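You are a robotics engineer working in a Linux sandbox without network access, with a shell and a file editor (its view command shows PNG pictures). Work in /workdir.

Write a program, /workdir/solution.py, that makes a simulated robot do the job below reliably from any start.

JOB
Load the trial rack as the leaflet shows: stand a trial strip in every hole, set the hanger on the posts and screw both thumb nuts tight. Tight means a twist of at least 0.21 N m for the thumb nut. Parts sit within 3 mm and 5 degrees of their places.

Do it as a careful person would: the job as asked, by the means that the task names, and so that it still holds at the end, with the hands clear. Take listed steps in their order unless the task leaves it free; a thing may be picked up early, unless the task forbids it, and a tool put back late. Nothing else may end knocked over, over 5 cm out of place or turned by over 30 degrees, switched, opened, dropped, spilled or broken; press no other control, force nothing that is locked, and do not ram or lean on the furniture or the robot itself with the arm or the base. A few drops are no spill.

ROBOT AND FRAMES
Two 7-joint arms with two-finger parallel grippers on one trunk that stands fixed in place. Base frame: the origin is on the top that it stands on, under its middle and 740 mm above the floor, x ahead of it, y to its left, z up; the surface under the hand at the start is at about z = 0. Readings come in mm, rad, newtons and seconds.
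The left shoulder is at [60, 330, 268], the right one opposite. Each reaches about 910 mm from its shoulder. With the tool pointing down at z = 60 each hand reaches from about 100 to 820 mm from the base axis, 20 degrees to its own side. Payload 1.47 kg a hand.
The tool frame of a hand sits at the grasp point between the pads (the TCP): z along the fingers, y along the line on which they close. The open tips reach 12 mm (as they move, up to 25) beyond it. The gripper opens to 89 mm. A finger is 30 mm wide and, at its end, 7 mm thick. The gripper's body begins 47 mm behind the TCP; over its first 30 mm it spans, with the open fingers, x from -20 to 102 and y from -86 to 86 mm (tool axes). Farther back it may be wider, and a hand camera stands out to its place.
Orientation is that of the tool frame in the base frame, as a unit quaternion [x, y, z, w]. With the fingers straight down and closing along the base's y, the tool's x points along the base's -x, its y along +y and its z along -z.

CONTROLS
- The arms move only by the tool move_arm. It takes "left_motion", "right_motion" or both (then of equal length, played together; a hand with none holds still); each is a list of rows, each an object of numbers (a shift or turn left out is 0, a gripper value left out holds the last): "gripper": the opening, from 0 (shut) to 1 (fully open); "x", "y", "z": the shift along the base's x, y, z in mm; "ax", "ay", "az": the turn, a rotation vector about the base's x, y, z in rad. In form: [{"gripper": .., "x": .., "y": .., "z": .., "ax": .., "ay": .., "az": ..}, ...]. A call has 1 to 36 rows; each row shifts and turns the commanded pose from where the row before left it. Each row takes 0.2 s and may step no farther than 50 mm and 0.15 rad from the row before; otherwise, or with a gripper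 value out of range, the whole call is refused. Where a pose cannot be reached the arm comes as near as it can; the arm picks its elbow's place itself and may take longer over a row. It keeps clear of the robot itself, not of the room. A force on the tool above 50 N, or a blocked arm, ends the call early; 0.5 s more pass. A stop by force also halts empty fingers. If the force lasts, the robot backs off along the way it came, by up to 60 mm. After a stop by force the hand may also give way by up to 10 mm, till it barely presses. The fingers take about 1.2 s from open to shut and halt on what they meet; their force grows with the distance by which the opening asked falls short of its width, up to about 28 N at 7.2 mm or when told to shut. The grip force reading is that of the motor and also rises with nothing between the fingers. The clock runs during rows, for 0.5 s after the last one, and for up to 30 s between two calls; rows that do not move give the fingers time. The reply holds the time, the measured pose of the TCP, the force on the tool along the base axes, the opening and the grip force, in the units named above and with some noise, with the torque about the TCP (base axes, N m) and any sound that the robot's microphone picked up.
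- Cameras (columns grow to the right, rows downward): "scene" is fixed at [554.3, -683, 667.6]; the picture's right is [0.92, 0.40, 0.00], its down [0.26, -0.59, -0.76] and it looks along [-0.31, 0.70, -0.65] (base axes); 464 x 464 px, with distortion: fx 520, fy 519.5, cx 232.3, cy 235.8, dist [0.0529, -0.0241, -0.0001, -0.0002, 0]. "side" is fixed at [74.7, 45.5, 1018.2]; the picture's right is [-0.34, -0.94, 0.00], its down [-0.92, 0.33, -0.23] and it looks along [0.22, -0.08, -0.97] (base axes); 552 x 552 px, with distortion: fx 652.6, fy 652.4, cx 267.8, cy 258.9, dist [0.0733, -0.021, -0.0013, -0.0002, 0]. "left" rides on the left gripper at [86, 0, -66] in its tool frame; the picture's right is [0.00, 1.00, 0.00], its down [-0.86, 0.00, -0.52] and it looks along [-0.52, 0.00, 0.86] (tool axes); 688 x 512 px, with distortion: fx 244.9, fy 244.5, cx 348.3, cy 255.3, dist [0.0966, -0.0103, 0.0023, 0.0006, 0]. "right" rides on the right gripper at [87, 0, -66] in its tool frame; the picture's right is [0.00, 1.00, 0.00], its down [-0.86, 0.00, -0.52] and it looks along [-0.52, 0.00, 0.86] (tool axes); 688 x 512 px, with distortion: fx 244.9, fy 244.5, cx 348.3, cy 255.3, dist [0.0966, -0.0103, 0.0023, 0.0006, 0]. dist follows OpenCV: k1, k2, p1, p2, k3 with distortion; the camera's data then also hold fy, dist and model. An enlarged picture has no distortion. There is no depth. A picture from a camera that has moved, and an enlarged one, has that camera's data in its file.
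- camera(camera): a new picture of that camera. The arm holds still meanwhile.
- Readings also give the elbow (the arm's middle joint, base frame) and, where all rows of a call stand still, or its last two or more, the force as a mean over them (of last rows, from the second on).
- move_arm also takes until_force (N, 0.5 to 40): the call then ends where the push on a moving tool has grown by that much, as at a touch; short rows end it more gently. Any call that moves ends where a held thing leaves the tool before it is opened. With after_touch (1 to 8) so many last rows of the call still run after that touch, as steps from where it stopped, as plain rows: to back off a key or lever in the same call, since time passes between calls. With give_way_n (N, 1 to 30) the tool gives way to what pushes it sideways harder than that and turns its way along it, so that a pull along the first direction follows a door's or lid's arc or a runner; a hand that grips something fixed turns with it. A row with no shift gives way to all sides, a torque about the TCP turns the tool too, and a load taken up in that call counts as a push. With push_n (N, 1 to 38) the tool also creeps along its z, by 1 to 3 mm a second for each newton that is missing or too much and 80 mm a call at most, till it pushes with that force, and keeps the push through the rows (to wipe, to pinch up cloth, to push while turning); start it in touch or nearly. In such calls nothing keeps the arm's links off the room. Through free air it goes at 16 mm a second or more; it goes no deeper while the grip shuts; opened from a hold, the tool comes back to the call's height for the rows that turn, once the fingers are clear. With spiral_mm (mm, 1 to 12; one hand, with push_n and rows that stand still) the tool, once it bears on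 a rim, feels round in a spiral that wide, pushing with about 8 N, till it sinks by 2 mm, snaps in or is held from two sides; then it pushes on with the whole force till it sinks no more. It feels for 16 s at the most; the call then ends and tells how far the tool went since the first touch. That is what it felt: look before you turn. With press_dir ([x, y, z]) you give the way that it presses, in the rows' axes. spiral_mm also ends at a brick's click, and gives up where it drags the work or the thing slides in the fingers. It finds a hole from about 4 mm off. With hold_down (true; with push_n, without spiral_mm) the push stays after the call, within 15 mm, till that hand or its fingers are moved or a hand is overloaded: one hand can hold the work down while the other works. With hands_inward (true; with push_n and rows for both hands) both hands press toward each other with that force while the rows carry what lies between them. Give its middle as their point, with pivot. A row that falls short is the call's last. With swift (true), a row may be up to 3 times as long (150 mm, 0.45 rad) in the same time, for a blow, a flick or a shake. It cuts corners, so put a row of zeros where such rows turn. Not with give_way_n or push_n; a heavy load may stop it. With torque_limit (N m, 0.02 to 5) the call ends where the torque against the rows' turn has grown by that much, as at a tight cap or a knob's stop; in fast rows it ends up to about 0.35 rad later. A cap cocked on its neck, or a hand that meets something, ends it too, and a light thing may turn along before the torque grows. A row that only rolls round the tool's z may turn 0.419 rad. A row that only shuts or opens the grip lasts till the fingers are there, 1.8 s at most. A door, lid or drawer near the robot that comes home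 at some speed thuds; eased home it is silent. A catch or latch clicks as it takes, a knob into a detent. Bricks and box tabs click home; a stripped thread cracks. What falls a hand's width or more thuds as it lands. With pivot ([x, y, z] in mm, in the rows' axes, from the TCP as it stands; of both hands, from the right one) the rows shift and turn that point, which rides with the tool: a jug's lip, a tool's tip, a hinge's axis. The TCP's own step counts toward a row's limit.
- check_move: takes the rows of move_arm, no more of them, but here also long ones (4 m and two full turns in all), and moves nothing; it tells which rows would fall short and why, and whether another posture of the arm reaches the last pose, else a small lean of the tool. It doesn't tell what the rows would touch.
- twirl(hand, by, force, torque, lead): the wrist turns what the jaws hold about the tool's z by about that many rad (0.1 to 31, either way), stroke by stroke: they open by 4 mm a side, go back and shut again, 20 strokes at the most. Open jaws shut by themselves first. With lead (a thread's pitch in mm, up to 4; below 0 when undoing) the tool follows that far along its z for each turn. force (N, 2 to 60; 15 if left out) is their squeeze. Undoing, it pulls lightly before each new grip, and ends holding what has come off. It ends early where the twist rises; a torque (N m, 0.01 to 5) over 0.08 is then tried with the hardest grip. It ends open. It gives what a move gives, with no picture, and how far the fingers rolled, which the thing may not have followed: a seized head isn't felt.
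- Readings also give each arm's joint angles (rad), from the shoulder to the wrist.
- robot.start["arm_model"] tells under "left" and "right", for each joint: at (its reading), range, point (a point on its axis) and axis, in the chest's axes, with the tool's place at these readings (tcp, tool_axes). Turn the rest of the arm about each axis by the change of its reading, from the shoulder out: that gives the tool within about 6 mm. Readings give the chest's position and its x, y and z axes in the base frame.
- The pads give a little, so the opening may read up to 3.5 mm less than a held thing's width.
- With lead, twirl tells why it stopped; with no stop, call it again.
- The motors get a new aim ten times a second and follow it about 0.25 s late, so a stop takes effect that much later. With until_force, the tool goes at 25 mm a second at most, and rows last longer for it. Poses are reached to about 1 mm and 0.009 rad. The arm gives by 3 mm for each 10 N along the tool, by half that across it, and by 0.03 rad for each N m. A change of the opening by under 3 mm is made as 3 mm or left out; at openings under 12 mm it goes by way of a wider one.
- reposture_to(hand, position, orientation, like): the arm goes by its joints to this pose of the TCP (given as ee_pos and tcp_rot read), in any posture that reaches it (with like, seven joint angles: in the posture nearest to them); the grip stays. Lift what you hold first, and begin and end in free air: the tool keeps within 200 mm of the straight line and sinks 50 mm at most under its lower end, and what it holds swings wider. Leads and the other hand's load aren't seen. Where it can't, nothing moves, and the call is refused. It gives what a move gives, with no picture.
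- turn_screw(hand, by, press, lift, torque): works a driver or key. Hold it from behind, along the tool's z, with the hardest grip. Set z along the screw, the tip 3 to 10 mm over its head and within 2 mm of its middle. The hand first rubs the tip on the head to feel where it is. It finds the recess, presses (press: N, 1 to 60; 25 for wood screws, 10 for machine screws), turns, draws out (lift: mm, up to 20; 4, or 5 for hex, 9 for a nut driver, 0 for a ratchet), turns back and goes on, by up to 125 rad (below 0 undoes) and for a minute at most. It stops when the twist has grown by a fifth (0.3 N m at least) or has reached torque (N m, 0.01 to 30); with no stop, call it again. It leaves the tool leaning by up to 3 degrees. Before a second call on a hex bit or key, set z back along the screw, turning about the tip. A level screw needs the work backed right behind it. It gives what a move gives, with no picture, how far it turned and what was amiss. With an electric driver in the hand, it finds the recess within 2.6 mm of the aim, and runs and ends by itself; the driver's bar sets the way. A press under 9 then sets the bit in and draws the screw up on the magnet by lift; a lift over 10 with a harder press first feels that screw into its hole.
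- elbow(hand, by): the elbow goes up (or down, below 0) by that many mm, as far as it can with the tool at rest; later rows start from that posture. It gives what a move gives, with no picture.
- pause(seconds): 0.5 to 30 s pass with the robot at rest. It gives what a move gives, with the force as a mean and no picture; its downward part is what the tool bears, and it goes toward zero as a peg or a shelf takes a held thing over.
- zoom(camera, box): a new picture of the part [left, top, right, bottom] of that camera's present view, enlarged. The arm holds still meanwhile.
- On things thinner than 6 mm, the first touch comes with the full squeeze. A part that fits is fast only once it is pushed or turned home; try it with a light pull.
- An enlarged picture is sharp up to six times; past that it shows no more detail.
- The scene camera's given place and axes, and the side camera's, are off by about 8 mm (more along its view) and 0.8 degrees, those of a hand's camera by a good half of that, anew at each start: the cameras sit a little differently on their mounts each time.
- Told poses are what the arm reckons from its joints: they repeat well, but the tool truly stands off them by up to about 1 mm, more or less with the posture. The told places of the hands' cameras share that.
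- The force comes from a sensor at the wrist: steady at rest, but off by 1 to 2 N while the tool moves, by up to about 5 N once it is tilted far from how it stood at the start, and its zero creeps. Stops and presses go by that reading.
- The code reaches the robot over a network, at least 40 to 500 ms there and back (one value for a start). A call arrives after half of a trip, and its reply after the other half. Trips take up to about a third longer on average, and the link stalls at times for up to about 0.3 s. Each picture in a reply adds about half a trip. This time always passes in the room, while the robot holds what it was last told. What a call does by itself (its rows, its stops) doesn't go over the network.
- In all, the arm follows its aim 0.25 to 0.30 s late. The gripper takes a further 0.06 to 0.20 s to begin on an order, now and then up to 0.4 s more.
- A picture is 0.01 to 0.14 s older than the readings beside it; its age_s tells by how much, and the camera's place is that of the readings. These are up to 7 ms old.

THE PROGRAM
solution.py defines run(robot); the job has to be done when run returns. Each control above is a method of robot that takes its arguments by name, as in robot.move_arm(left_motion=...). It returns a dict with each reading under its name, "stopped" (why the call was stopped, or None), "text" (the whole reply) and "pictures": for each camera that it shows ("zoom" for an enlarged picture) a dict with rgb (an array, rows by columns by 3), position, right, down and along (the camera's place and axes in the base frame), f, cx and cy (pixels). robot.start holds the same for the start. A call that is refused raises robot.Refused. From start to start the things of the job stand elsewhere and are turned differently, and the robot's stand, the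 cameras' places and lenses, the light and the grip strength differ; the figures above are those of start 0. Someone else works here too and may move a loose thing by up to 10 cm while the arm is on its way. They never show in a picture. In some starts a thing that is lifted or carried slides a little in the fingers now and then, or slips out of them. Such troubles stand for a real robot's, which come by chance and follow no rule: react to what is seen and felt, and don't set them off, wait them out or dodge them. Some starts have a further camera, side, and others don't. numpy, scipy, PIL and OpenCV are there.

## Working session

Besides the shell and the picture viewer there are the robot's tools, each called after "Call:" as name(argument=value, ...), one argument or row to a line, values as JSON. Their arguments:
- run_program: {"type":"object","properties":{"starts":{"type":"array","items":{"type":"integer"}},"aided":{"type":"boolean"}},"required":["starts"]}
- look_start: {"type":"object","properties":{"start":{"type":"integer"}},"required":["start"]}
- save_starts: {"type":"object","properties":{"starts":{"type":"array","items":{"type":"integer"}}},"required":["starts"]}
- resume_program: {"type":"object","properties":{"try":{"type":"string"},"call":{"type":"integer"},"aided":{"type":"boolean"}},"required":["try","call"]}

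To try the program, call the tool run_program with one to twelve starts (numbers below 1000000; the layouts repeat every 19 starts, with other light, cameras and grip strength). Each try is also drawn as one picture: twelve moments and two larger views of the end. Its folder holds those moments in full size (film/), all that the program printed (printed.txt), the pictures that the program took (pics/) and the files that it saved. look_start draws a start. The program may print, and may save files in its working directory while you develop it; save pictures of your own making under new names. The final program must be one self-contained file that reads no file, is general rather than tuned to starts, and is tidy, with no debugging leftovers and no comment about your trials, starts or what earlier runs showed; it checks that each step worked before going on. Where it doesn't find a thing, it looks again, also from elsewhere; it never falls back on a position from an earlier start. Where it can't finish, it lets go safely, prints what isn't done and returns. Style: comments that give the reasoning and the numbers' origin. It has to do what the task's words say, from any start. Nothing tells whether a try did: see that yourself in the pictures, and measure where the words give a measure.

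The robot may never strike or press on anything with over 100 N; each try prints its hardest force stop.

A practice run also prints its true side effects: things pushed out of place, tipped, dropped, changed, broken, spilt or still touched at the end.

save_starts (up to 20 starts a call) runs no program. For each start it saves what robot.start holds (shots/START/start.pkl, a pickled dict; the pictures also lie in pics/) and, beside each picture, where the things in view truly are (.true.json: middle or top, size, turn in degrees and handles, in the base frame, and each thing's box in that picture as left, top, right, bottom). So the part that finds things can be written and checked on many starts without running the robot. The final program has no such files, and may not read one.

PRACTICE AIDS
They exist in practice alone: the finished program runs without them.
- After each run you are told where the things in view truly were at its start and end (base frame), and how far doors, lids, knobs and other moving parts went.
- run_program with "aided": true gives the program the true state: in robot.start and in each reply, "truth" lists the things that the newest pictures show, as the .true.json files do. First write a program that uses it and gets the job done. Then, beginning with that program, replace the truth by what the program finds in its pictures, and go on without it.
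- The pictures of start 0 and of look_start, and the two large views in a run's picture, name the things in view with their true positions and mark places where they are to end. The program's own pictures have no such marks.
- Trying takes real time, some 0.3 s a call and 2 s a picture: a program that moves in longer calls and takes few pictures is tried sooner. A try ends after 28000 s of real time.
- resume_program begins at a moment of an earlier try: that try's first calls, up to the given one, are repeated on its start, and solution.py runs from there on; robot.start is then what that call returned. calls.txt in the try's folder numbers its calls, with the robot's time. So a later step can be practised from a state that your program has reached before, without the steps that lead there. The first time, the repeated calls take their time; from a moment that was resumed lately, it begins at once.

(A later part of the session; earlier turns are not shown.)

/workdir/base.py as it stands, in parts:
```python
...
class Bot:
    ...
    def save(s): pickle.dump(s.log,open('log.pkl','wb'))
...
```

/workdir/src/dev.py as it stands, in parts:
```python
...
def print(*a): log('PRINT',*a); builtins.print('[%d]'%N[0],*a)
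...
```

Call:
run_program(
  starts=[389,390,391,392,393,394,395,396,397,398],
)

```text
start 389: the program ran to its end; ended at 1787 s after 869 calls; force stops 0; side effects: none; picture: runs/042_start389/film.png
truly, at the start (base frame, mm): trial strip middle [248.0, 214.0, 14.0], turned -91.0 degrees; trial strip middle [278.0, 210.0, 14.0], turned -96.0 degrees; trial strip middle [317.0, 216.0, 14.0], turned -92.0 degrees; trial strip middle [350.0, 218.0, 14.0], turned -85.0 degrees; trial strip middle [392.0, 216.0, 14.0], turned -83.0 degrees; trial strip middle [418.0, 211.0, 14.0], turned -89.0 degrees; trial strip middle [452.0, 220.0, 14.0], turned -85.0 degrees; trial strip middle [252.0, -261.0, 14.0], turned -90.0 degrees; trial strip middle [299.0, -258.0, 14.0], turned -93.0 degrees; trial strip middle [333.0, -255.0, 14.0], turned -89.0 degrees; trial strip middle [367.0, -253.0, 14.0], turned -95.0 degrees; trial strip middle [401.0, -253.0, 14.0], turned -95.0 degrees; trial strip middle [435.0, -253.0, 14.0], turned -90.0 degrees; rack hanger middle [113.0, -135.0, 66.0], turned -162.0 degrees; thumb nut middle [599.0, 234.0, 7.0], turned 142.0 degrees; thumb nut middle [460.0, -119.0, 7.0], turned 26.0 degrees
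truly, at the end (base frame, mm): trial strip middle [344.0, -85.0, 60.0], turned 175.0 degrees; trial strip middle [344.0, -64.0, 60.0], turned 148.0 degrees; trial strip middle [344.0, -41.0, 60.0], turned -169.0 degrees; trial strip middle [345.0, -19.0, 60.0], turned 155.0 degrees; trial strip middle [344.0, 2.0, 60.0], turned 142.0 degrees; trial strip middle [344.0, 24.0, 60.0], turned 147.0 degrees; trial strip middle [345.0, 46.0, 60.0], turned 176.0 degrees; trial strip middle [367.0, 35.0, 60.0], turned -62.0 degrees; trial strip middle [366.0, 14.0, 60.0], turned -58.0 degrees; trial strip middle [367.0, -9.0, 60.0], turned -67.0 degrees; trial strip middle [365.0, -30.0, 60.0], turned -59.0 degrees; trial strip middle [366.0, -53.0, 60.0], turned -63.0 degrees; trial strip middle [365.0, -74.0, 60.0], turned -59.0 degrees; rack hanger middle [355.0, -19.0, 178.0], turned -90.0 degrees; thumb nut middle [354.0, -112.0, 122.0], turned -23.0 degrees; thumb nut middle [356.0, 74.0, 122.0], turned -27.0 degrees
Done: the rack is loaded and both nuts are tight.

start 390: the program ran to its end; ended at 1633 s after 873 calls; force stops 0; side effects: none; picture: runs/042_start390/film.png
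truly, at the start (base frame, mm): trial strip middle [248.0, 314.0, 14.0], turned -91.0 degrees; trial strip middle [282.0, 311.0, 14.0], turned -90.0 degrees; trial strip middle [316.0, 312.0, 14.0], turned -89.0 degrees; trial strip middle [350.0, 318.0, 14.0], turned -85.0 degrees; trial strip middle [384.0, 317.0, 14.0], turned -87.0 degrees; trial strip middle [417.0, 309.0, 14.0], turned -88.0 degrees; trial strip middle [452.0, 320.0, 14.0], turned -85.0 degrees; trial strip middle [249.0, -160.0, 14.0], turned -100.0 degrees; trial strip middle [299.0, -158.0, 14.0], turned -93.0 degrees; trial strip middle [333.0, -155.0, 14.0], turned -89.0 degrees; trial strip middle [367.0, -153.0, 14.0], turned -95.0 degrees; trial strip middle [401.0, -153.0, 14.0], turned -95.0 degrees; trial strip middle [435.0, -153.0, 14.0], turned -90.0 degrees; rack hanger middle [205.0, 54.0, 66.0], turned 64.0 degrees; thumb nut middle [377.0, 428.0, 7.0], turned 70.0 degrees; thumb nut middle [462.0, 87.0, 7.0], turned -5.0 degrees
truly, at the end (base frame, mm): trial strip middle [343.0, 15.0, 60.0], turned 110.0 degrees; trial strip middle [344.0, 36.0, 60.0], turned 110.0 degrees; trial strip middle [344.0, 58.0, 60.0], turned 110.0 degrees; trial strip middle [344.0, 81.0, 60.0], turned 111.0 degrees; trial strip middle [344.0, 103.0, 60.0], turned 111.0 degrees; trial strip middle [345.0, 124.0, 60.0], turned 111.0 degrees; trial strip middle [345.0, 146.0, 60.0], turned 111.0 degrees; trial strip middle [367.0, 135.0, 60.0], turned -70.0 degrees; trial strip middle [366.0, 114.0, 60.0], turned -70.0 degrees; trial strip middle [366.0, 92.0, 60.0], turned -71.0 degrees; trial strip middle [366.0, 70.0, 60.0], turned -71.0 degrees; trial strip middle [366.0, 48.0, 60.0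], turned -71.0 degrees; trial strip middle [365.0, 26.0, 60.0], turned -71.0 degrees; rack hanger middle [356.0, 80.0, 178.0], turned -91.0 degrees; thumb nut middle [356.0, 174.0, 122.0], turned 11.0 degrees; thumb nut middle [354.0, -12.0, 122.0], turned -94.0 degrees
Done: the rack is loaded and both nuts are tight.

start 391: the program ran to its end; ended at 1994 s after 899 calls; force stops 0; side effects: none; picture: runs/042_start391/film.png
truly, at the start (base frame, mm): trial strip middle [198.0, 214.0, 14.0], turned -91.0 degrees; trial strip middle [232.0, 211.0, 14.0], turned -90.0 degrees; trial strip middle [266.0, 212.0, 14.0], turned -89.0 degrees; trial strip middle [300.0, 218.0, 14.0], turned -85.0 degrees; trial strip middle [334.0, 217.0, 14.0], turned -87.0 degrees; trial strip middle [368.0, 211.0, 14.0], turned -89.0 degrees; trial strip middle [402.0, 220.0, 14.0], turned -85.0 degrees; trial strip middle [215.0, -258.0, 14.0], turned -93.0 degrees; trial strip middle [256.0, -255.0, 14.0], turned -94.0 degrees; trial strip middle [283.0, -255.0, 14.0], turned -89.0 degrees; trial strip middle [311.0, -255.0, 14.0], turned -92.0 degrees; trial strip middle [351.0, -253.0, 14.0], turned -95.0 degrees; trial strip middle [400.0, -256.0, 14.0], turned -87.0 degrees; rack hanger middle [158.0, 11.0, 66.0], turned -93.0 degrees; thumb nut middle [129.0, 209.0, 7.0], turned 160.0 degrees; thumb nut middle [40.0, -147.0, 7.0], turned 57.0 degrees
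truly, at the end (base frame, mm): trial strip middle [294.0, -87.0, 60.0], turned -169.0 degrees; trial strip middle [293.0, -64.0, 60.0], turned -171.0 degrees; trial strip middle [294.0, -43.0, 60.0], turned -172.0 degrees; trial strip middle [294.0, -21.0, 60.0], turned -171.0 degrees; trial strip middle [294.0, 2.0, 60.0], turned -171.0 degrees; trial strip middle [295.0, 23.0, 60.0], turned -171.0 degrees; trial strip middle [295.0, 46.0, 60.0], turned -171.0 degrees; trial strip middle [317.0, 34.0, 60.0], turned 19.0 degrees; trial strip middle [316.0, 12.0, 60.0], turned 18.0 degrees; trial strip middle [316.0, -9.0, 60.0], turned 19.0 degrees; trial strip middle [316.0, -31.0, 60.0], turned 18.0 degrees; trial strip middle [315.0, -53.0, 60.0], turned 18.0 degrees; trial strip middle [315.0, -75.0, 60.0], turned 18.0 degrees; rack hanger middle [306.0, -21.0, 178.0], turned -90.0 degrees; thumb nut middle [306.0, 72.0, 122.0], turned 178.0 degrees; thumb nut middle [304.0, -114.0, 122.0], turned -29.0 degrees
Trying again: the hanger did not show clearly in the hand.
Trying again: the nut is not where it was seen.
Done: the rack is loaded and both nuts are tight.

start 392: the program ran to its end; ended at 1542 s after 842 calls; force stops 0; side effects: none; picture: runs/042_start392/film.png
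truly, at the start (base frame, mm): trial strip middle [248.0, 264.0, 14.0], turned -91.0 degrees; trial strip middle [282.0, 261.0, 14.0], turned -90.0 degrees; trial strip middle [316.0, 262.0, 14.0], turned -89.0 degrees; trial strip middle [350.0, 268.0, 14.0], turned -85.0 degrees; trial strip middle [384.0, 267.0, 14.0], turned -87.0 degrees; trial strip middle [418.0, 261.0, 14.0], turned -89.0 degrees; trial strip middle [452.0, 270.0, 14.0], turned -85.0 degrees; trial strip middle [265.0, -208.0, 14.0], turned -93.0 degrees; trial strip middle [299.0, -208.0, 14.0], turned -93.0 degrees; trial strip middle [333.0, -205.0, 14.0], turned -89.0 degrees; trial strip middle [367.0, -203.0, 14.0], turned -95.0 degrees; trial strip middle [401.0, -203.0, 14.0], turned -95.0 degrees; trial strip middle [451.0, -204.0, 14.0], turned -86.0 degrees; rack hanger middle [134.0, -104.0, 66.0], turned 16.0 degrees; thumb nut middle [221.0, 145.0, 7.0], turned 170.0 degrees; thumb nut middle [411.0, -284.0, 7.0], turned -107.0 degrees
truly, at the end (base frame, mm): trial strip middle [343.0, -37.0, 60.0], turned -98.0 degrees; trial strip middle [343.0, -14.0, 60.0], turned -95.0 degrees; trial strip middle [343.0, 7.0, 60.0], turned -97.0 degrees; trial strip middle [343.0, 29.0, 60.0], turned -97.0 degrees; trial strip middle [343.0, 52.0, 60.0], turned -95.0 degrees; trial strip middle [344.0, 74.0, 60.0], turned 104.0 degrees; trial strip middle [344.0, 95.0, 60.0], turned -98.0 degrees; trial strip middle [367.0, 85.0, 60.0], turned 85.0 degrees; trial strip middle [365.0, 62.0, 60.0], turned 85.0 degrees; trial strip middle [366.0, 40.0, 60.0], turned 86.0 degrees; trial strip middle [366.0, 18.0, 60.0], turned 85.0 degrees; trial strip middle [365.0, -3.0, 60.0],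 turned 85.0 degrees; trial strip middle [365.0, -27.0, 60.0], turned 82.0 degrees; rack hanger middle [355.0, 30.0, 178.0], turned -90.0 degrees; thumb nut middle [356.0, 122.0, 122.0], turned 140.0 degrees; thumb nut middle [354.0, -64.0, 122.0], turned -136.0 degrees
Done: the rack is loaded and both nuts are tight.

start 393: the program ran to its end; ended at 1682 s after 863 calls; force stops 0; side effects: none; picture: runs/042_start393/film.png
truly, at the start (base frame, mm): trial strip middle [198.0, 114.0, 14.0], turned -91.0 degrees; trial strip middle [232.0, 111.0, 14.0], turned -90.0 degrees; trial strip middle [266.0, 112.0, 14.0], turned -89.0 degrees; trial strip middle [300.0, 118.0, 14.0], turned -85.0 degrees; trial strip middle [335.0, 117.0, 14.0], turned -89.0 degrees; trial strip middle [368.0, 111.0, 14.0], turned -89.0 degrees; trial strip middle [402.0, 120.0, 14.0], turned -85.0 degrees; trial strip middle [215.0, -358.0, 14.0], turned -93.0 degrees; trial strip middle [249.0, -358.0, 14.0], turned -93.0 degrees; trial strip middle [287.0, -353.0, 14.0], turned -89.0 degrees; trial strip middle [317.0, -353.0, 14.0], turned -95.0 degrees; trial strip middle [351.0, -353.0, 14.0], turned -95.0 degrees; trial strip middle [385.0, -353.0, 14.0], turned -90.0 degrees; rack hanger middle [131.0, -179.0, 66.0], turned -95.0 degrees; thumb nut middle [169.0, 10.0, 7.0], turned 76.0 degrees; thumb nut middle [392.0, -218.0, 7.0], turned -73.0 degrees
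truly, at the end (base frame, mm): trial strip middle [294.0, -185.0, 60.0], turned 97.0 degrees; trial strip middle [293.0, -163.0, 60.0], turned 97.0 degrees; trial strip middle [294.0, -142.0, 60.0], turned 97.0 degrees; trial strip middle [294.0, -120.0, 60.0], turned 95.0 degrees; trial strip middle [293.0, -97.0, 60.0], turned 97.0 degrees; trial strip middle [295.0, -76.0, 60.0], turned 97.0 degrees; trial strip middle [294.0, -53.0, 60.0], turned 97.0 degrees; trial strip middle [316.0, -65.0, 60.0], turned -81.0 degrees; trial strip middle [316.0, -86.0, 60.0], turned -85.0 degrees; trial strip middle [316.0, -107.0, 60.0], turned -93.0 degrees; trial strip middle [316.0, -130.0, 60.0], turned -82.0 degrees; trial strip middle [316.0, -151.0, 60.0], turned -90.0 degrees; trial strip middle [315.0, -175.0, 60.0], turned -83.0 degrees; rack hanger middle [305.0, -119.0, 178.0], turned -90.0 degrees; thumb nut middle [306.0, -26.0, 122.0], turned 100.0 degrees; thumb nut middle [304.0, -212.0, 122.0], turned -60.0 degrees
Trying again: the left hand did not arrive.
Done: the rack is loaded and both nuts are tight.

start 394: the program ran to its end; ended at 1771 s after 1016 calls; force stops 0; side effects: none; picture: runs/042_start394/film.png
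truly, at the start (base frame, mm): trial strip middle [248.0, 314.0, 14.0], turned -91.0 degrees; trial strip middle [283.0, 308.0, 14.0], turned -87.0 degrees; trial strip middle [316.0, 312.0, 14.0], turned -89.0 degrees; trial strip middle [350.0, 318.0, 14.0], turned -85.0 degrees; trial strip middle [392.0, 314.0, 14.0], turned -83.0 degrees; trial strip middle [418.0, 311.0, 14.0], turned -89.0 degrees; trial strip middle [452.0, 320.0, 14.0], turned -85.0 degrees; trial strip middle [265.0, -158.0, 14.0], turned -93.0 degrees; trial strip middle [299.0, -158.0, 14.0], turned -93.0 degrees; trial strip middle [333.0, -156.0, 14.0], turned -85.0 degrees; trial strip middle [371.0, -153.0, 14.0], turned -96.0 degrees; trial strip middle [401.0, -153.0, 14.0], turned -95.0 degrees; trial strip middle [435.0, -153.0, 14.0], turned -90.0 degrees; rack hanger middle [249.0, 63.0, 66.0], turned -93.0 degrees; thumb nut middle [183.0, 269.0, 7.0], turned -177.0 degrees; thumb nut middle [140.0, 49.0, 7.0], turned 104.0 degrees
truly, at the end (base frame, mm): trial strip middle [344.0, 80.0, 60.0], turned 145.0 degrees; trial strip middle [343.0, 102.0, 60.0], turned 143.0 degrees; trial strip middle [344.0, 124.0, 60.0], turned 142.0 degrees; trial strip middle [344.0, 146.0, 60.0], turned 142.0 degrees; trial strip middle [366.0, 136.0, 60.0], turned 135.0 degrees; trial strip middle [365.0, 114.0, 60.0], turned 134.0 degrees; trial strip middle [343.0, 15.0, 60.0], turned 141.0 degrees; trial strip middle [366.0, 92.0, 60.0], turned -46.0 degrees; trial strip middle [365.0, 70.0, 60.0], turned -44.0 degrees; trial strip middle [365.0, 47.0, 60.0], turned -46.0 degrees; trial strip middle [365.0, 26.0, 60.0], turned -47.0 degrees; trial strip middle [343.0, 58.0, 60.0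], turned -37.0 degrees; trial strip middle [342.0, 37.0, 60.0], turned -35.0 degrees; rack hanger middle [355.0, 80.0, 178.0], turned -90.0 degrees; thumb nut middle [355.0, 174.0, 122.0], turned 133.0 degrees; thumb nut middle [354.0, -12.0, 122.0], turned 62.0 degrees
Done: the rack is loaded and both nuts are tight.

start 395: the program ran to its end; ended at 1771 s after 890 calls; force stops 0; side effects: none; picture: runs/042_start395/film.png
truly, at the start (base frame, mm): trial strip middle [198.0, 164.0, 14.0], turned -91.0 degrees; trial strip middle [231.0, 159.0, 14.0], turned -89.0 degrees; trial strip middle [266.0, 162.0, 14.0], turned -89.0 degrees; trial strip middle [300.0, 168.0, 14.0], turned -85.0 degrees; trial strip middle [336.0, 166.0, 14.0], turned -91.0 degrees; trial strip middle [368.0, 161.0, 14.0], turned -89.0 degrees; trial strip middle [402.0, 170.0, 14.0], turned -85.0 degrees; trial strip middle [215.0, -308.0, 14.0], turned -93.0 degrees; trial strip middle [249.0, -308.0, 14.0], turned -93.0 degrees; trial strip middle [283.0, -305.0, 14.0], turned -89.0 degrees; trial strip middle [311.0, -307.0, 14.0], turned -93.0 degrees; trial strip middle [351.0, -303.0, 14.0], turned -95.0 degrees; trial strip middle [385.0, -303.0, 14.0], turned -90.0 degrees; rack hanger middle [171.0, -41.0, 66.0], turned 97.0 degrees; thumb nut middle [363.0, 303.0, 7.0], turned -29.0 degrees; thumb nut middle [69.0, -163.0, 7.0], turned -72.0 degrees
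truly, at the end (base frame, mm): trial strip middle [293.0, -135.0, 60.0], turned 119.0 degrees; trial strip middle [294.0, -113.0, 60.0], turned 111.0 degrees; trial strip middle [293.0, -92.0, 60.0], turned 118.0 degrees; trial strip middle [293.0, -69.0, 60.0], turned 126.0 degrees; trial strip middle [294.0, -47.0, 60.0], turned 116.0 degrees; trial strip middle [294.0, -26.0, 60.0], turned 116.0 degrees; trial strip middle [293.0, -2.0, 60.0], turned 170.0 degrees; trial strip middle [316.0, -15.0, 60.0], turned -49.0 degrees; trial strip middle [316.0, -35.0, 60.0], turned -78.0 degrees; trial strip middle [315.0, -58.0, 60.0], turned -72.0 degrees; trial strip middle [316.0, -81.0, 60.0], turned -74.0 degrees; trial strip middle [315.0, -102.0, 60.0], turned -73.0 degrees; trial strip middle [315.0, -125.0, 60.0], turned -72.0 degrees; rack hanger middle [304.0, -70.0, 178.0], turned -90.0 degrees; thumb nut middle [305.0, 24.0, 122.0], turned -67.0 degrees; thumb nut middle [304.0, -162.0, 122.0], turned -141.0 degrees
Done: the rack is loaded and both nuts are tight.

start 396: the program ran to its end; ended at 2387 s after 1241 calls; force stops 0; side effects: none; picture: runs/042_start396/film.png
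truly, at the start (base frame, mm): trial strip middle [147.0, 113.0, 14.0], turned -91.0 degrees; trial strip middle [182.0, 111.0, 14.0], turned -90.0 degrees; trial strip middle [216.0, 112.0, 14.0], turned -89.0 degrees; trial strip middle [250.0, 118.0, 14.0], turned -85.0 degrees; trial strip middle [284.0, 117.0, 14.0], turned -87.0 degrees; trial strip middle [318.0, 111.0, 14.0], turned -89.0 degrees; trial strip middle [352.0, 120.0, 14.0], turned -85.0 degrees; trial strip middle [170.0, -359.0, 14.0], turned -92.0 degrees; trial strip middle [199.0, -358.0, 14.0], turned -93.0 degrees; trial strip middle [238.0, -355.0, 14.0], turned -84.0 degrees; trial strip middle [267.0, -353.0, 14.0], turned -95.0 degrees; trial strip middle [301.0, -353.0, 14.0], turned -95.0 degrees; trial strip middle [355.0, -353.0, 14.0], turned -83.0 degrees; rack hanger middle [140.0, -55.0, 66.0], turned -90.0 degrees; thumb nut middle [69.0, -217.0, 7.0], turned 76.0 degrees; thumb nut middle [377.0, -177.0, 7.0], turned -99.0 degrees
truly, at the end (base frame, mm): trial strip middle [243.0, -187.0, 60.0], turned -154.0 degrees; trial strip middle [244.0, -165.0, 60.0], turned -154.0 degrees; trial strip middle [244.0, -143.0, 60.0], turned -154.0 degrees; trial strip middle [244.0, -121.0, 60.0], turned -154.0 degrees; trial strip middle [244.0, -99.0, 60.0], turned -154.0 degrees; trial strip middle [244.0, -77.0, 60.0], turned -154.0 degrees; trial strip middle [245.0, -55.0, 60.0], turned -154.0 degrees; trial strip middle [266.0, -66.0, 60.0], turned 25.0 degrees; trial strip middle [266.0, -88.0, 60.0], turned 26.0 degrees; trial strip middle [266.0, -110.0, 60.0], turned 25.0 degrees; trial strip middle [266.0, -132.0, 60.0], turned 25.0 degrees; trial strip middle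 [266.0, -154.0, 60.0], turned 25.0 degrees; trial strip middle [265.0, -175.0, 60.0], turned 27.0 degrees; rack hanger middle [255.0, -121.0, 178.0], turned -91.0 degrees; thumb nut middle [256.0, -28.0, 122.0], turned 58.0 degrees; thumb nut middle [254.0, -214.0, 122.0], turned 165.0 degrees
Trying again: the part slipped out of the right hand.
Trying again: the nut had to be set down for a better grip.
Trying again: the nut had to be set down for a better grip.
Trying again: the part slipped out of the right hand.
Trying again: the part slipped out of the left hand.
Trying again: the nut had to be set down for a better grip.
Done: the rack is loaded and both nuts are tight.

start 397: the program ran to its end; ended at 1591 s after 858 calls; force stops 0; side effects: none; picture: runs/042_start397/film.png
truly, at the start (base frame, mm): trial strip middle [198.0, 164.0, 14.0], turned -91.0 degrees; trial strip middle [232.0, 161.0, 14.0], turned -90.0 degrees; trial strip middle [266.0, 162.0, 14.0], turned -89.0 degrees; trial strip middle [300.0, 168.0, 14.0], turned -85.0 degrees; trial strip middle [334.0, 167.0, 14.0], turned -87.0 degrees; trial strip middle [368.0, 161.0, 14.0], turned -89.0 degrees; trial strip middle [402.0, 170.0, 14.0], turned -85.0 degrees; trial strip middle [215.0, -308.0, 14.0], turned -93.0 degrees; trial strip middle [249.0, -308.0, 14.0], turned -93.0 degrees; trial strip middle [276.0, -306.0, 14.0], turned -95.0 degrees; trial strip middle [317.0, -303.0, 14.0], turned -95.0 degrees; trial strip middle [351.0, -303.0, 14.0], turned -95.0 degrees; trial strip middle [385.0, -303.0, 14.0], turned -90.0 degrees; rack hanger middle [176.0, -61.0, 66.0], turned 89.0 degrees; thumb nut middle [407.0, 34.0, 7.0], turned -97.0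 degrees; thumb nut middle [68.0, -180.0, 7.0], turned -90.0 degrees
truly, at the end (base frame, mm): trial strip middle [293.0, -135.0, 60.0], turned -163.0 degrees; trial strip middle [293.0, -113.0, 60.0], turned -163.0 degrees; trial strip middle [294.0, -92.0, 60.0], turned -163.0 degrees; trial strip middle [294.0, -69.0, 60.0], turned -162.0 degrees; trial strip middle [295.0, -48.0, 60.0], turned -165.0 degrees; trial strip middle [294.0, -27.0, 60.0], turned -90.0 degrees; trial strip middle [293.0, -3.0, 60.0], turned -163.0 degrees; trial strip middle [316.0, -14.0, 60.0], turned 2.0 degrees; trial strip middle [317.0, -36.0, 60.0], turned 10.0 degrees; trial strip middle [316.0, -58.0, 60.0], turned 18.0 degrees; trial strip middle [316.0, -81.0, 60.0], turned 17.0 degrees; trial strip middle [315.0, -103.0, 60.0], turned 18.0 degrees; trial strip middle [315.0, -124.0, 60.0], turned 18.0 degrees; rack hanger middle [305.0, -69.0, 178.0], turned -90.0 degrees; thumb nut middle [306.0, 24.0, 122.0], turned -94.0 degrees; thumb nut middle [304.0, -162.0, 122.0], turned 176.0 degrees
Done: the rack is loaded and both nuts are tight.

start 398: the program ran to its end; ended at 1968 s after 878 calls; force stops 0; side effects: none; picture: runs/042_start398/film.png
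truly, at the start (base frame, mm): trial strip middle [198.0, 214.0, 14.0], turned -91.0 degrees; trial strip middle [225.0, 210.0, 14.0], turned -93.0 degrees; trial strip middle [266.0, 212.0, 14.0], turned -89.0 degrees; trial strip middle [300.0, 218.0, 14.0], turned -85.0 degrees; trial strip middle [334.0, 217.0, 14.0], turned -87.0 degrees; trial strip middle [368.0, 211.0, 14.0], turned -89.0 degrees; trial strip middle [402.0, 220.0, 14.0], turned -85.0 degrees; trial strip middle [210.0, -259.0, 14.0], turned -95.0 degrees; trial strip middle [249.0, -258.0, 14.0], turned -93.0 degrees; trial strip middle [283.0, -255.0, 14.0], turned -89.0 degrees; trial strip middle [317.0, -253.0, 14.0], turned -95.0 degrees; trial strip middle [351.0, -253.0, 14.0], turned -95.0 degrees; trial strip middle [385.0, -253.0, 14.0], turned -90.0 degrees; rack hanger middle [183.0, -39.0, 66.0], turned 68.0 degrees; thumb nut middle [428.0, -4.0, 7.0], turned -7.0 degrees; thumb nut middle [94.0, 112.0, 7.0], turned -152.0 degrees
truly, at the end (base frame, mm): trial strip middle [292.0, -87.0, 60.0], turned 82.0 degrees; trial strip middle [294.0, -65.0, 60.0], turned 83.0 degrees; trial strip middle [294.0, -42.0, 60.0], turned 90.0 degrees; trial strip middle [293.0, -20.0, 60.0], turned 81.0 degrees; trial strip middle [294.0, 2.0, 60.0], turned 82.0 degrees; trial strip middle [293.0, 23.0, 60.0], turned 80.0 degrees; trial strip middle [293.0, 46.0, 60.0], turned 82.0 degrees; trial strip middle [315.0, 35.0, 60.0], turned -90.0 degrees; trial strip middle [315.0, 12.0, 60.0], turned -95.0 degrees; trial strip middle [315.0, -9.0, 60.0], turned -94.0 degrees; trial strip middle [315.0, -32.0, 60.0], turned -95.0 degrees; trial strip middle [315.0, -54.0, 60.0], turned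 -95.0 degrees; trial strip middle [314.0, -77.0, 60.0], turned -92.0 degrees; rack hanger middle [304.0, -21.0, 178.0], turned -90.0 degrees; thumb nut middle [304.0, -114.0, 122.0], turned -66.0 degrees; thumb nut middle [305.0, 72.0, 122.0], turned -92.0 degrees
Done: the rack is loaded and both nuts are tight.
```

```bash
cd /workdir; cmp solution.py runs/042_start396/solution.py && echo same; python3 - <<'E'
import glob
from PIL import Image, ImageDraw
def mont(files,out,cols,w):
    ims=[]
    for f in files:
        im=Image.open(f).convert('RGB').resize((w,int(w*.744)))
        ImageDraw.Draw(im).text((3,3),f.split('start')[1][:3]+':'+f.split('/')[-1].split('_')[0],fill=(255,255,0)); ims.append(im)
    W,H=ims[0].size; m=Image.new('RGB',(W*cols,H*-(-len(ims)//cols)))
    for i,im in enumerate(ims): m.paste(im,(i%cols*W,i//cols*H))
    m.save(out)
Z=lambda r:sorted(glob.glob(f'runs/{r}/pics/*_zoom.png'),key=lambda f:int(f.split('/')[-1].split('_')[0]))
for r in ('042_start396','042_start393','042_start391','041_start388','042_start394'): print(r,len(Z(r)))
mont(Z('042_start396')[66:],'v/a396.png',10,160)
mont([Z(r.split('/')[1])[-1] for r in sorted(glob.glob('runs/04[12]_*'))],'v/end042.png',7,220)
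E
python3 - <<'E'
# where the retry of 393 and 388 fell: compare the call kinds with a plain try of the same layout
import difflib
for a,b in (('042_start393','037_start184'),):
    A=[l.split() for l in open(f'/workdir/runs/{a}/calls.txt')]
    z=[i for i,l in enumerate(A) if l[-1]=='zoom']
    print(a,[(n,A[i][0],z[n]-z[n-1], sum(l[-1]=='reposture_to' for l in A[z[n-1]:i])) for n,i in enumerate(z) if n>=16])
E
```

```text
same
042_start396 145
042_start393 87
042_start391 93
041_start388 94
042_start394 111
042_start393 [(16, '67', 7, 1), (17, '73', 6, 0), (18, '87', 14, 1), (19, '103', 16, 0), (20, '110', 7, 1), (21, '116', 6, 0), (22, '130', 14, 1), (23, '146', 16, 0), (24, '153', 7, 1), (25, '159', 6, 0), (26, '173', 14, 1), (27, '189', 16, 0), (28, '196', 7, 1), (29, '202', 6, 0), (30, '216', 14, 1), (31, '231', 15, 0), (32, '238', 7, 1), (33, '244', 6, 0), (34, '258', 14, 1), (35, '269', 11, 0), (36, '276', 7, 1), (37, '282', 6, 0), (38, '296', 14, 1), (39, '311', 15, 0), (40, '316', 5, 0), (41, '322', 6, 0), (42, '336', 14, 1), (43, '351', 15, 0), (44, '358', 7, 1), (45, '364', 6, 0), (46, '378', 14, 1), (47, '391', 13, 0), (48, '398', 7, 1), (49, '404', 6, 0), (50, '418', 14, 1), (51, '433', 15, 0), (52, '440', 7, 1), (53, '446', 6, 0), (54, '460', 14, 1), (55, '476', 16, 0), (56, '483', 7, 1), (57, '490', 7, 0), (58, '505', 15, 1), (59, '520', 15, 0), (60, '528', 8, 1), (61, '535', 7, 0), (62, '550', 15, 1), (63, '577', 27, 0), (64, '584', 7, 1), (65, '591', 7, 0), (66, '610', 19, 2), (67, '625', 15, 0), (68, '631', 6, 0), (69, '635', 4, 0), (70, '648', 13, 1), (71, '654', 6, 0), (72, '663', 9, 0), (73, '671', 8, 1), (74, '675', 4, 0), (75, '681', 6, 0), (76, '690', 9, 0), (77, '704', 14, 1), (78, '707', 3, 0), (79, '763', 56, 0), (80, '768', 5, 0), (81, '772',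 4, 0), (82, '778', 6, 0), (83, '787', 9, 0), (84, '801', 14, 1), (85, '804', 3, 0), (86, '861', 57, 0)]
```

View /workdir/v/a396.png

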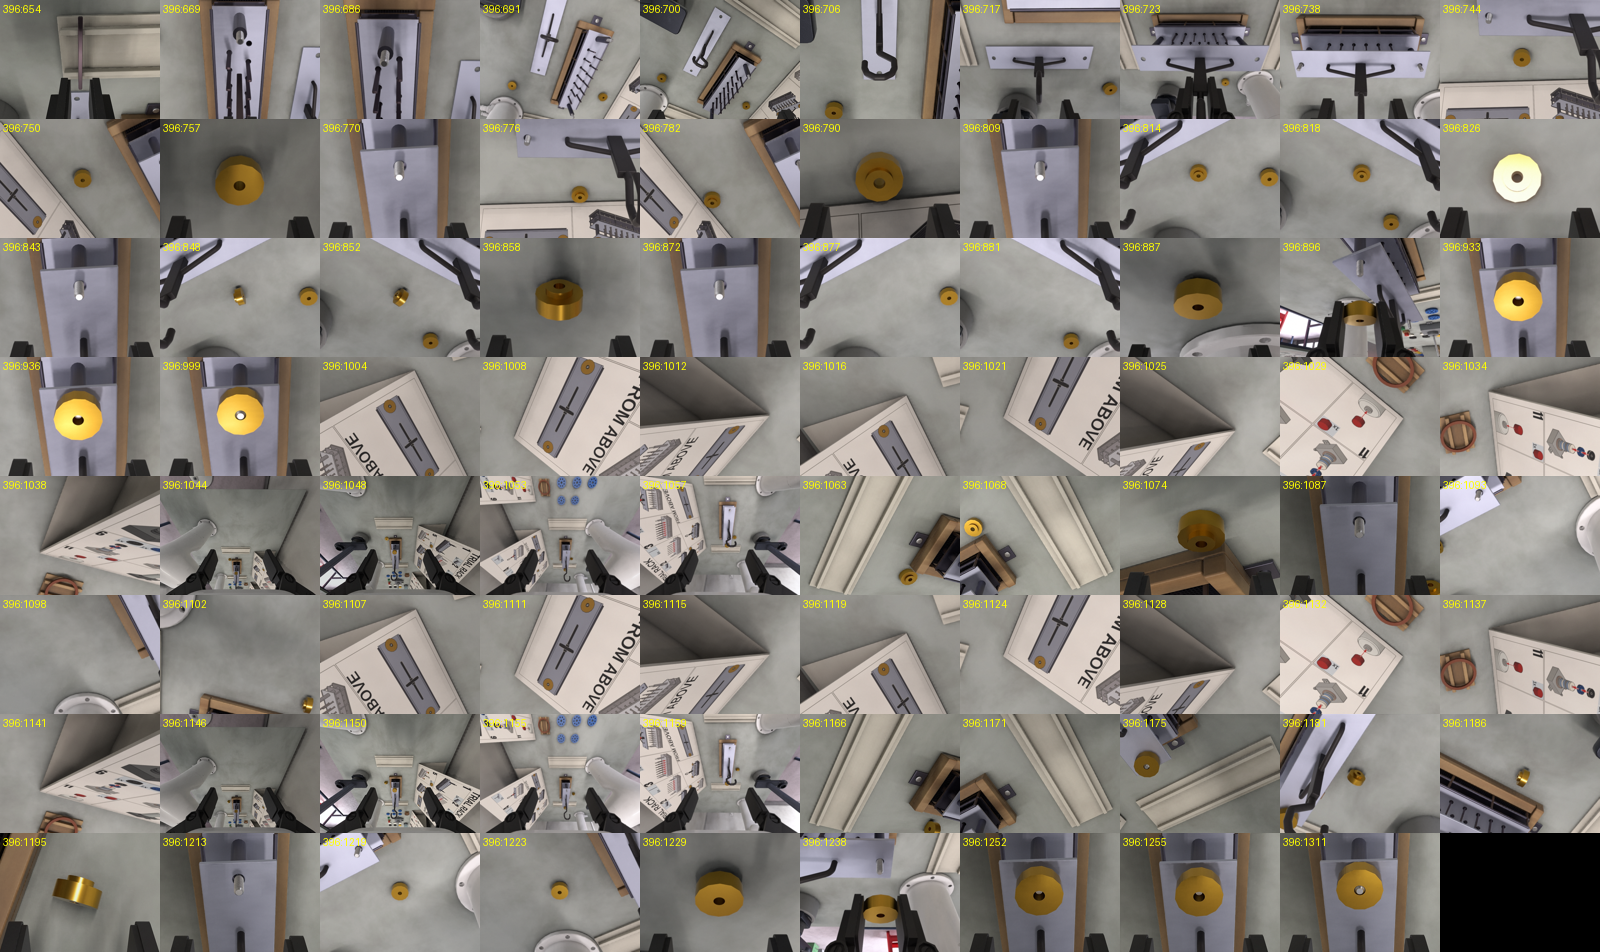

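View /workdir/v/end042.png

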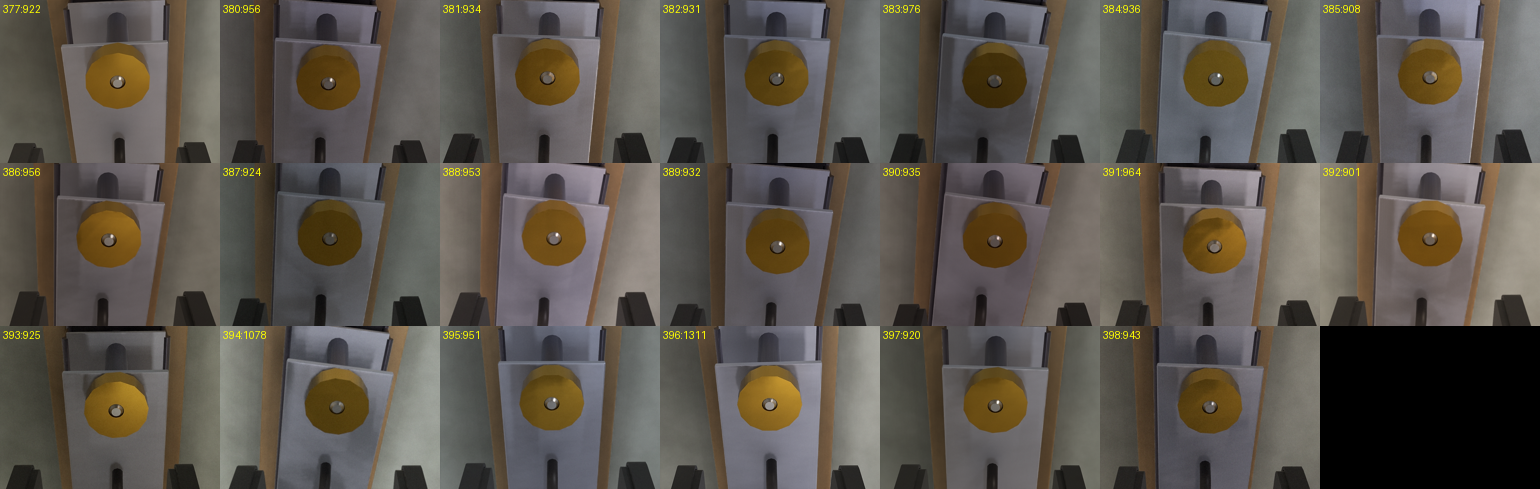

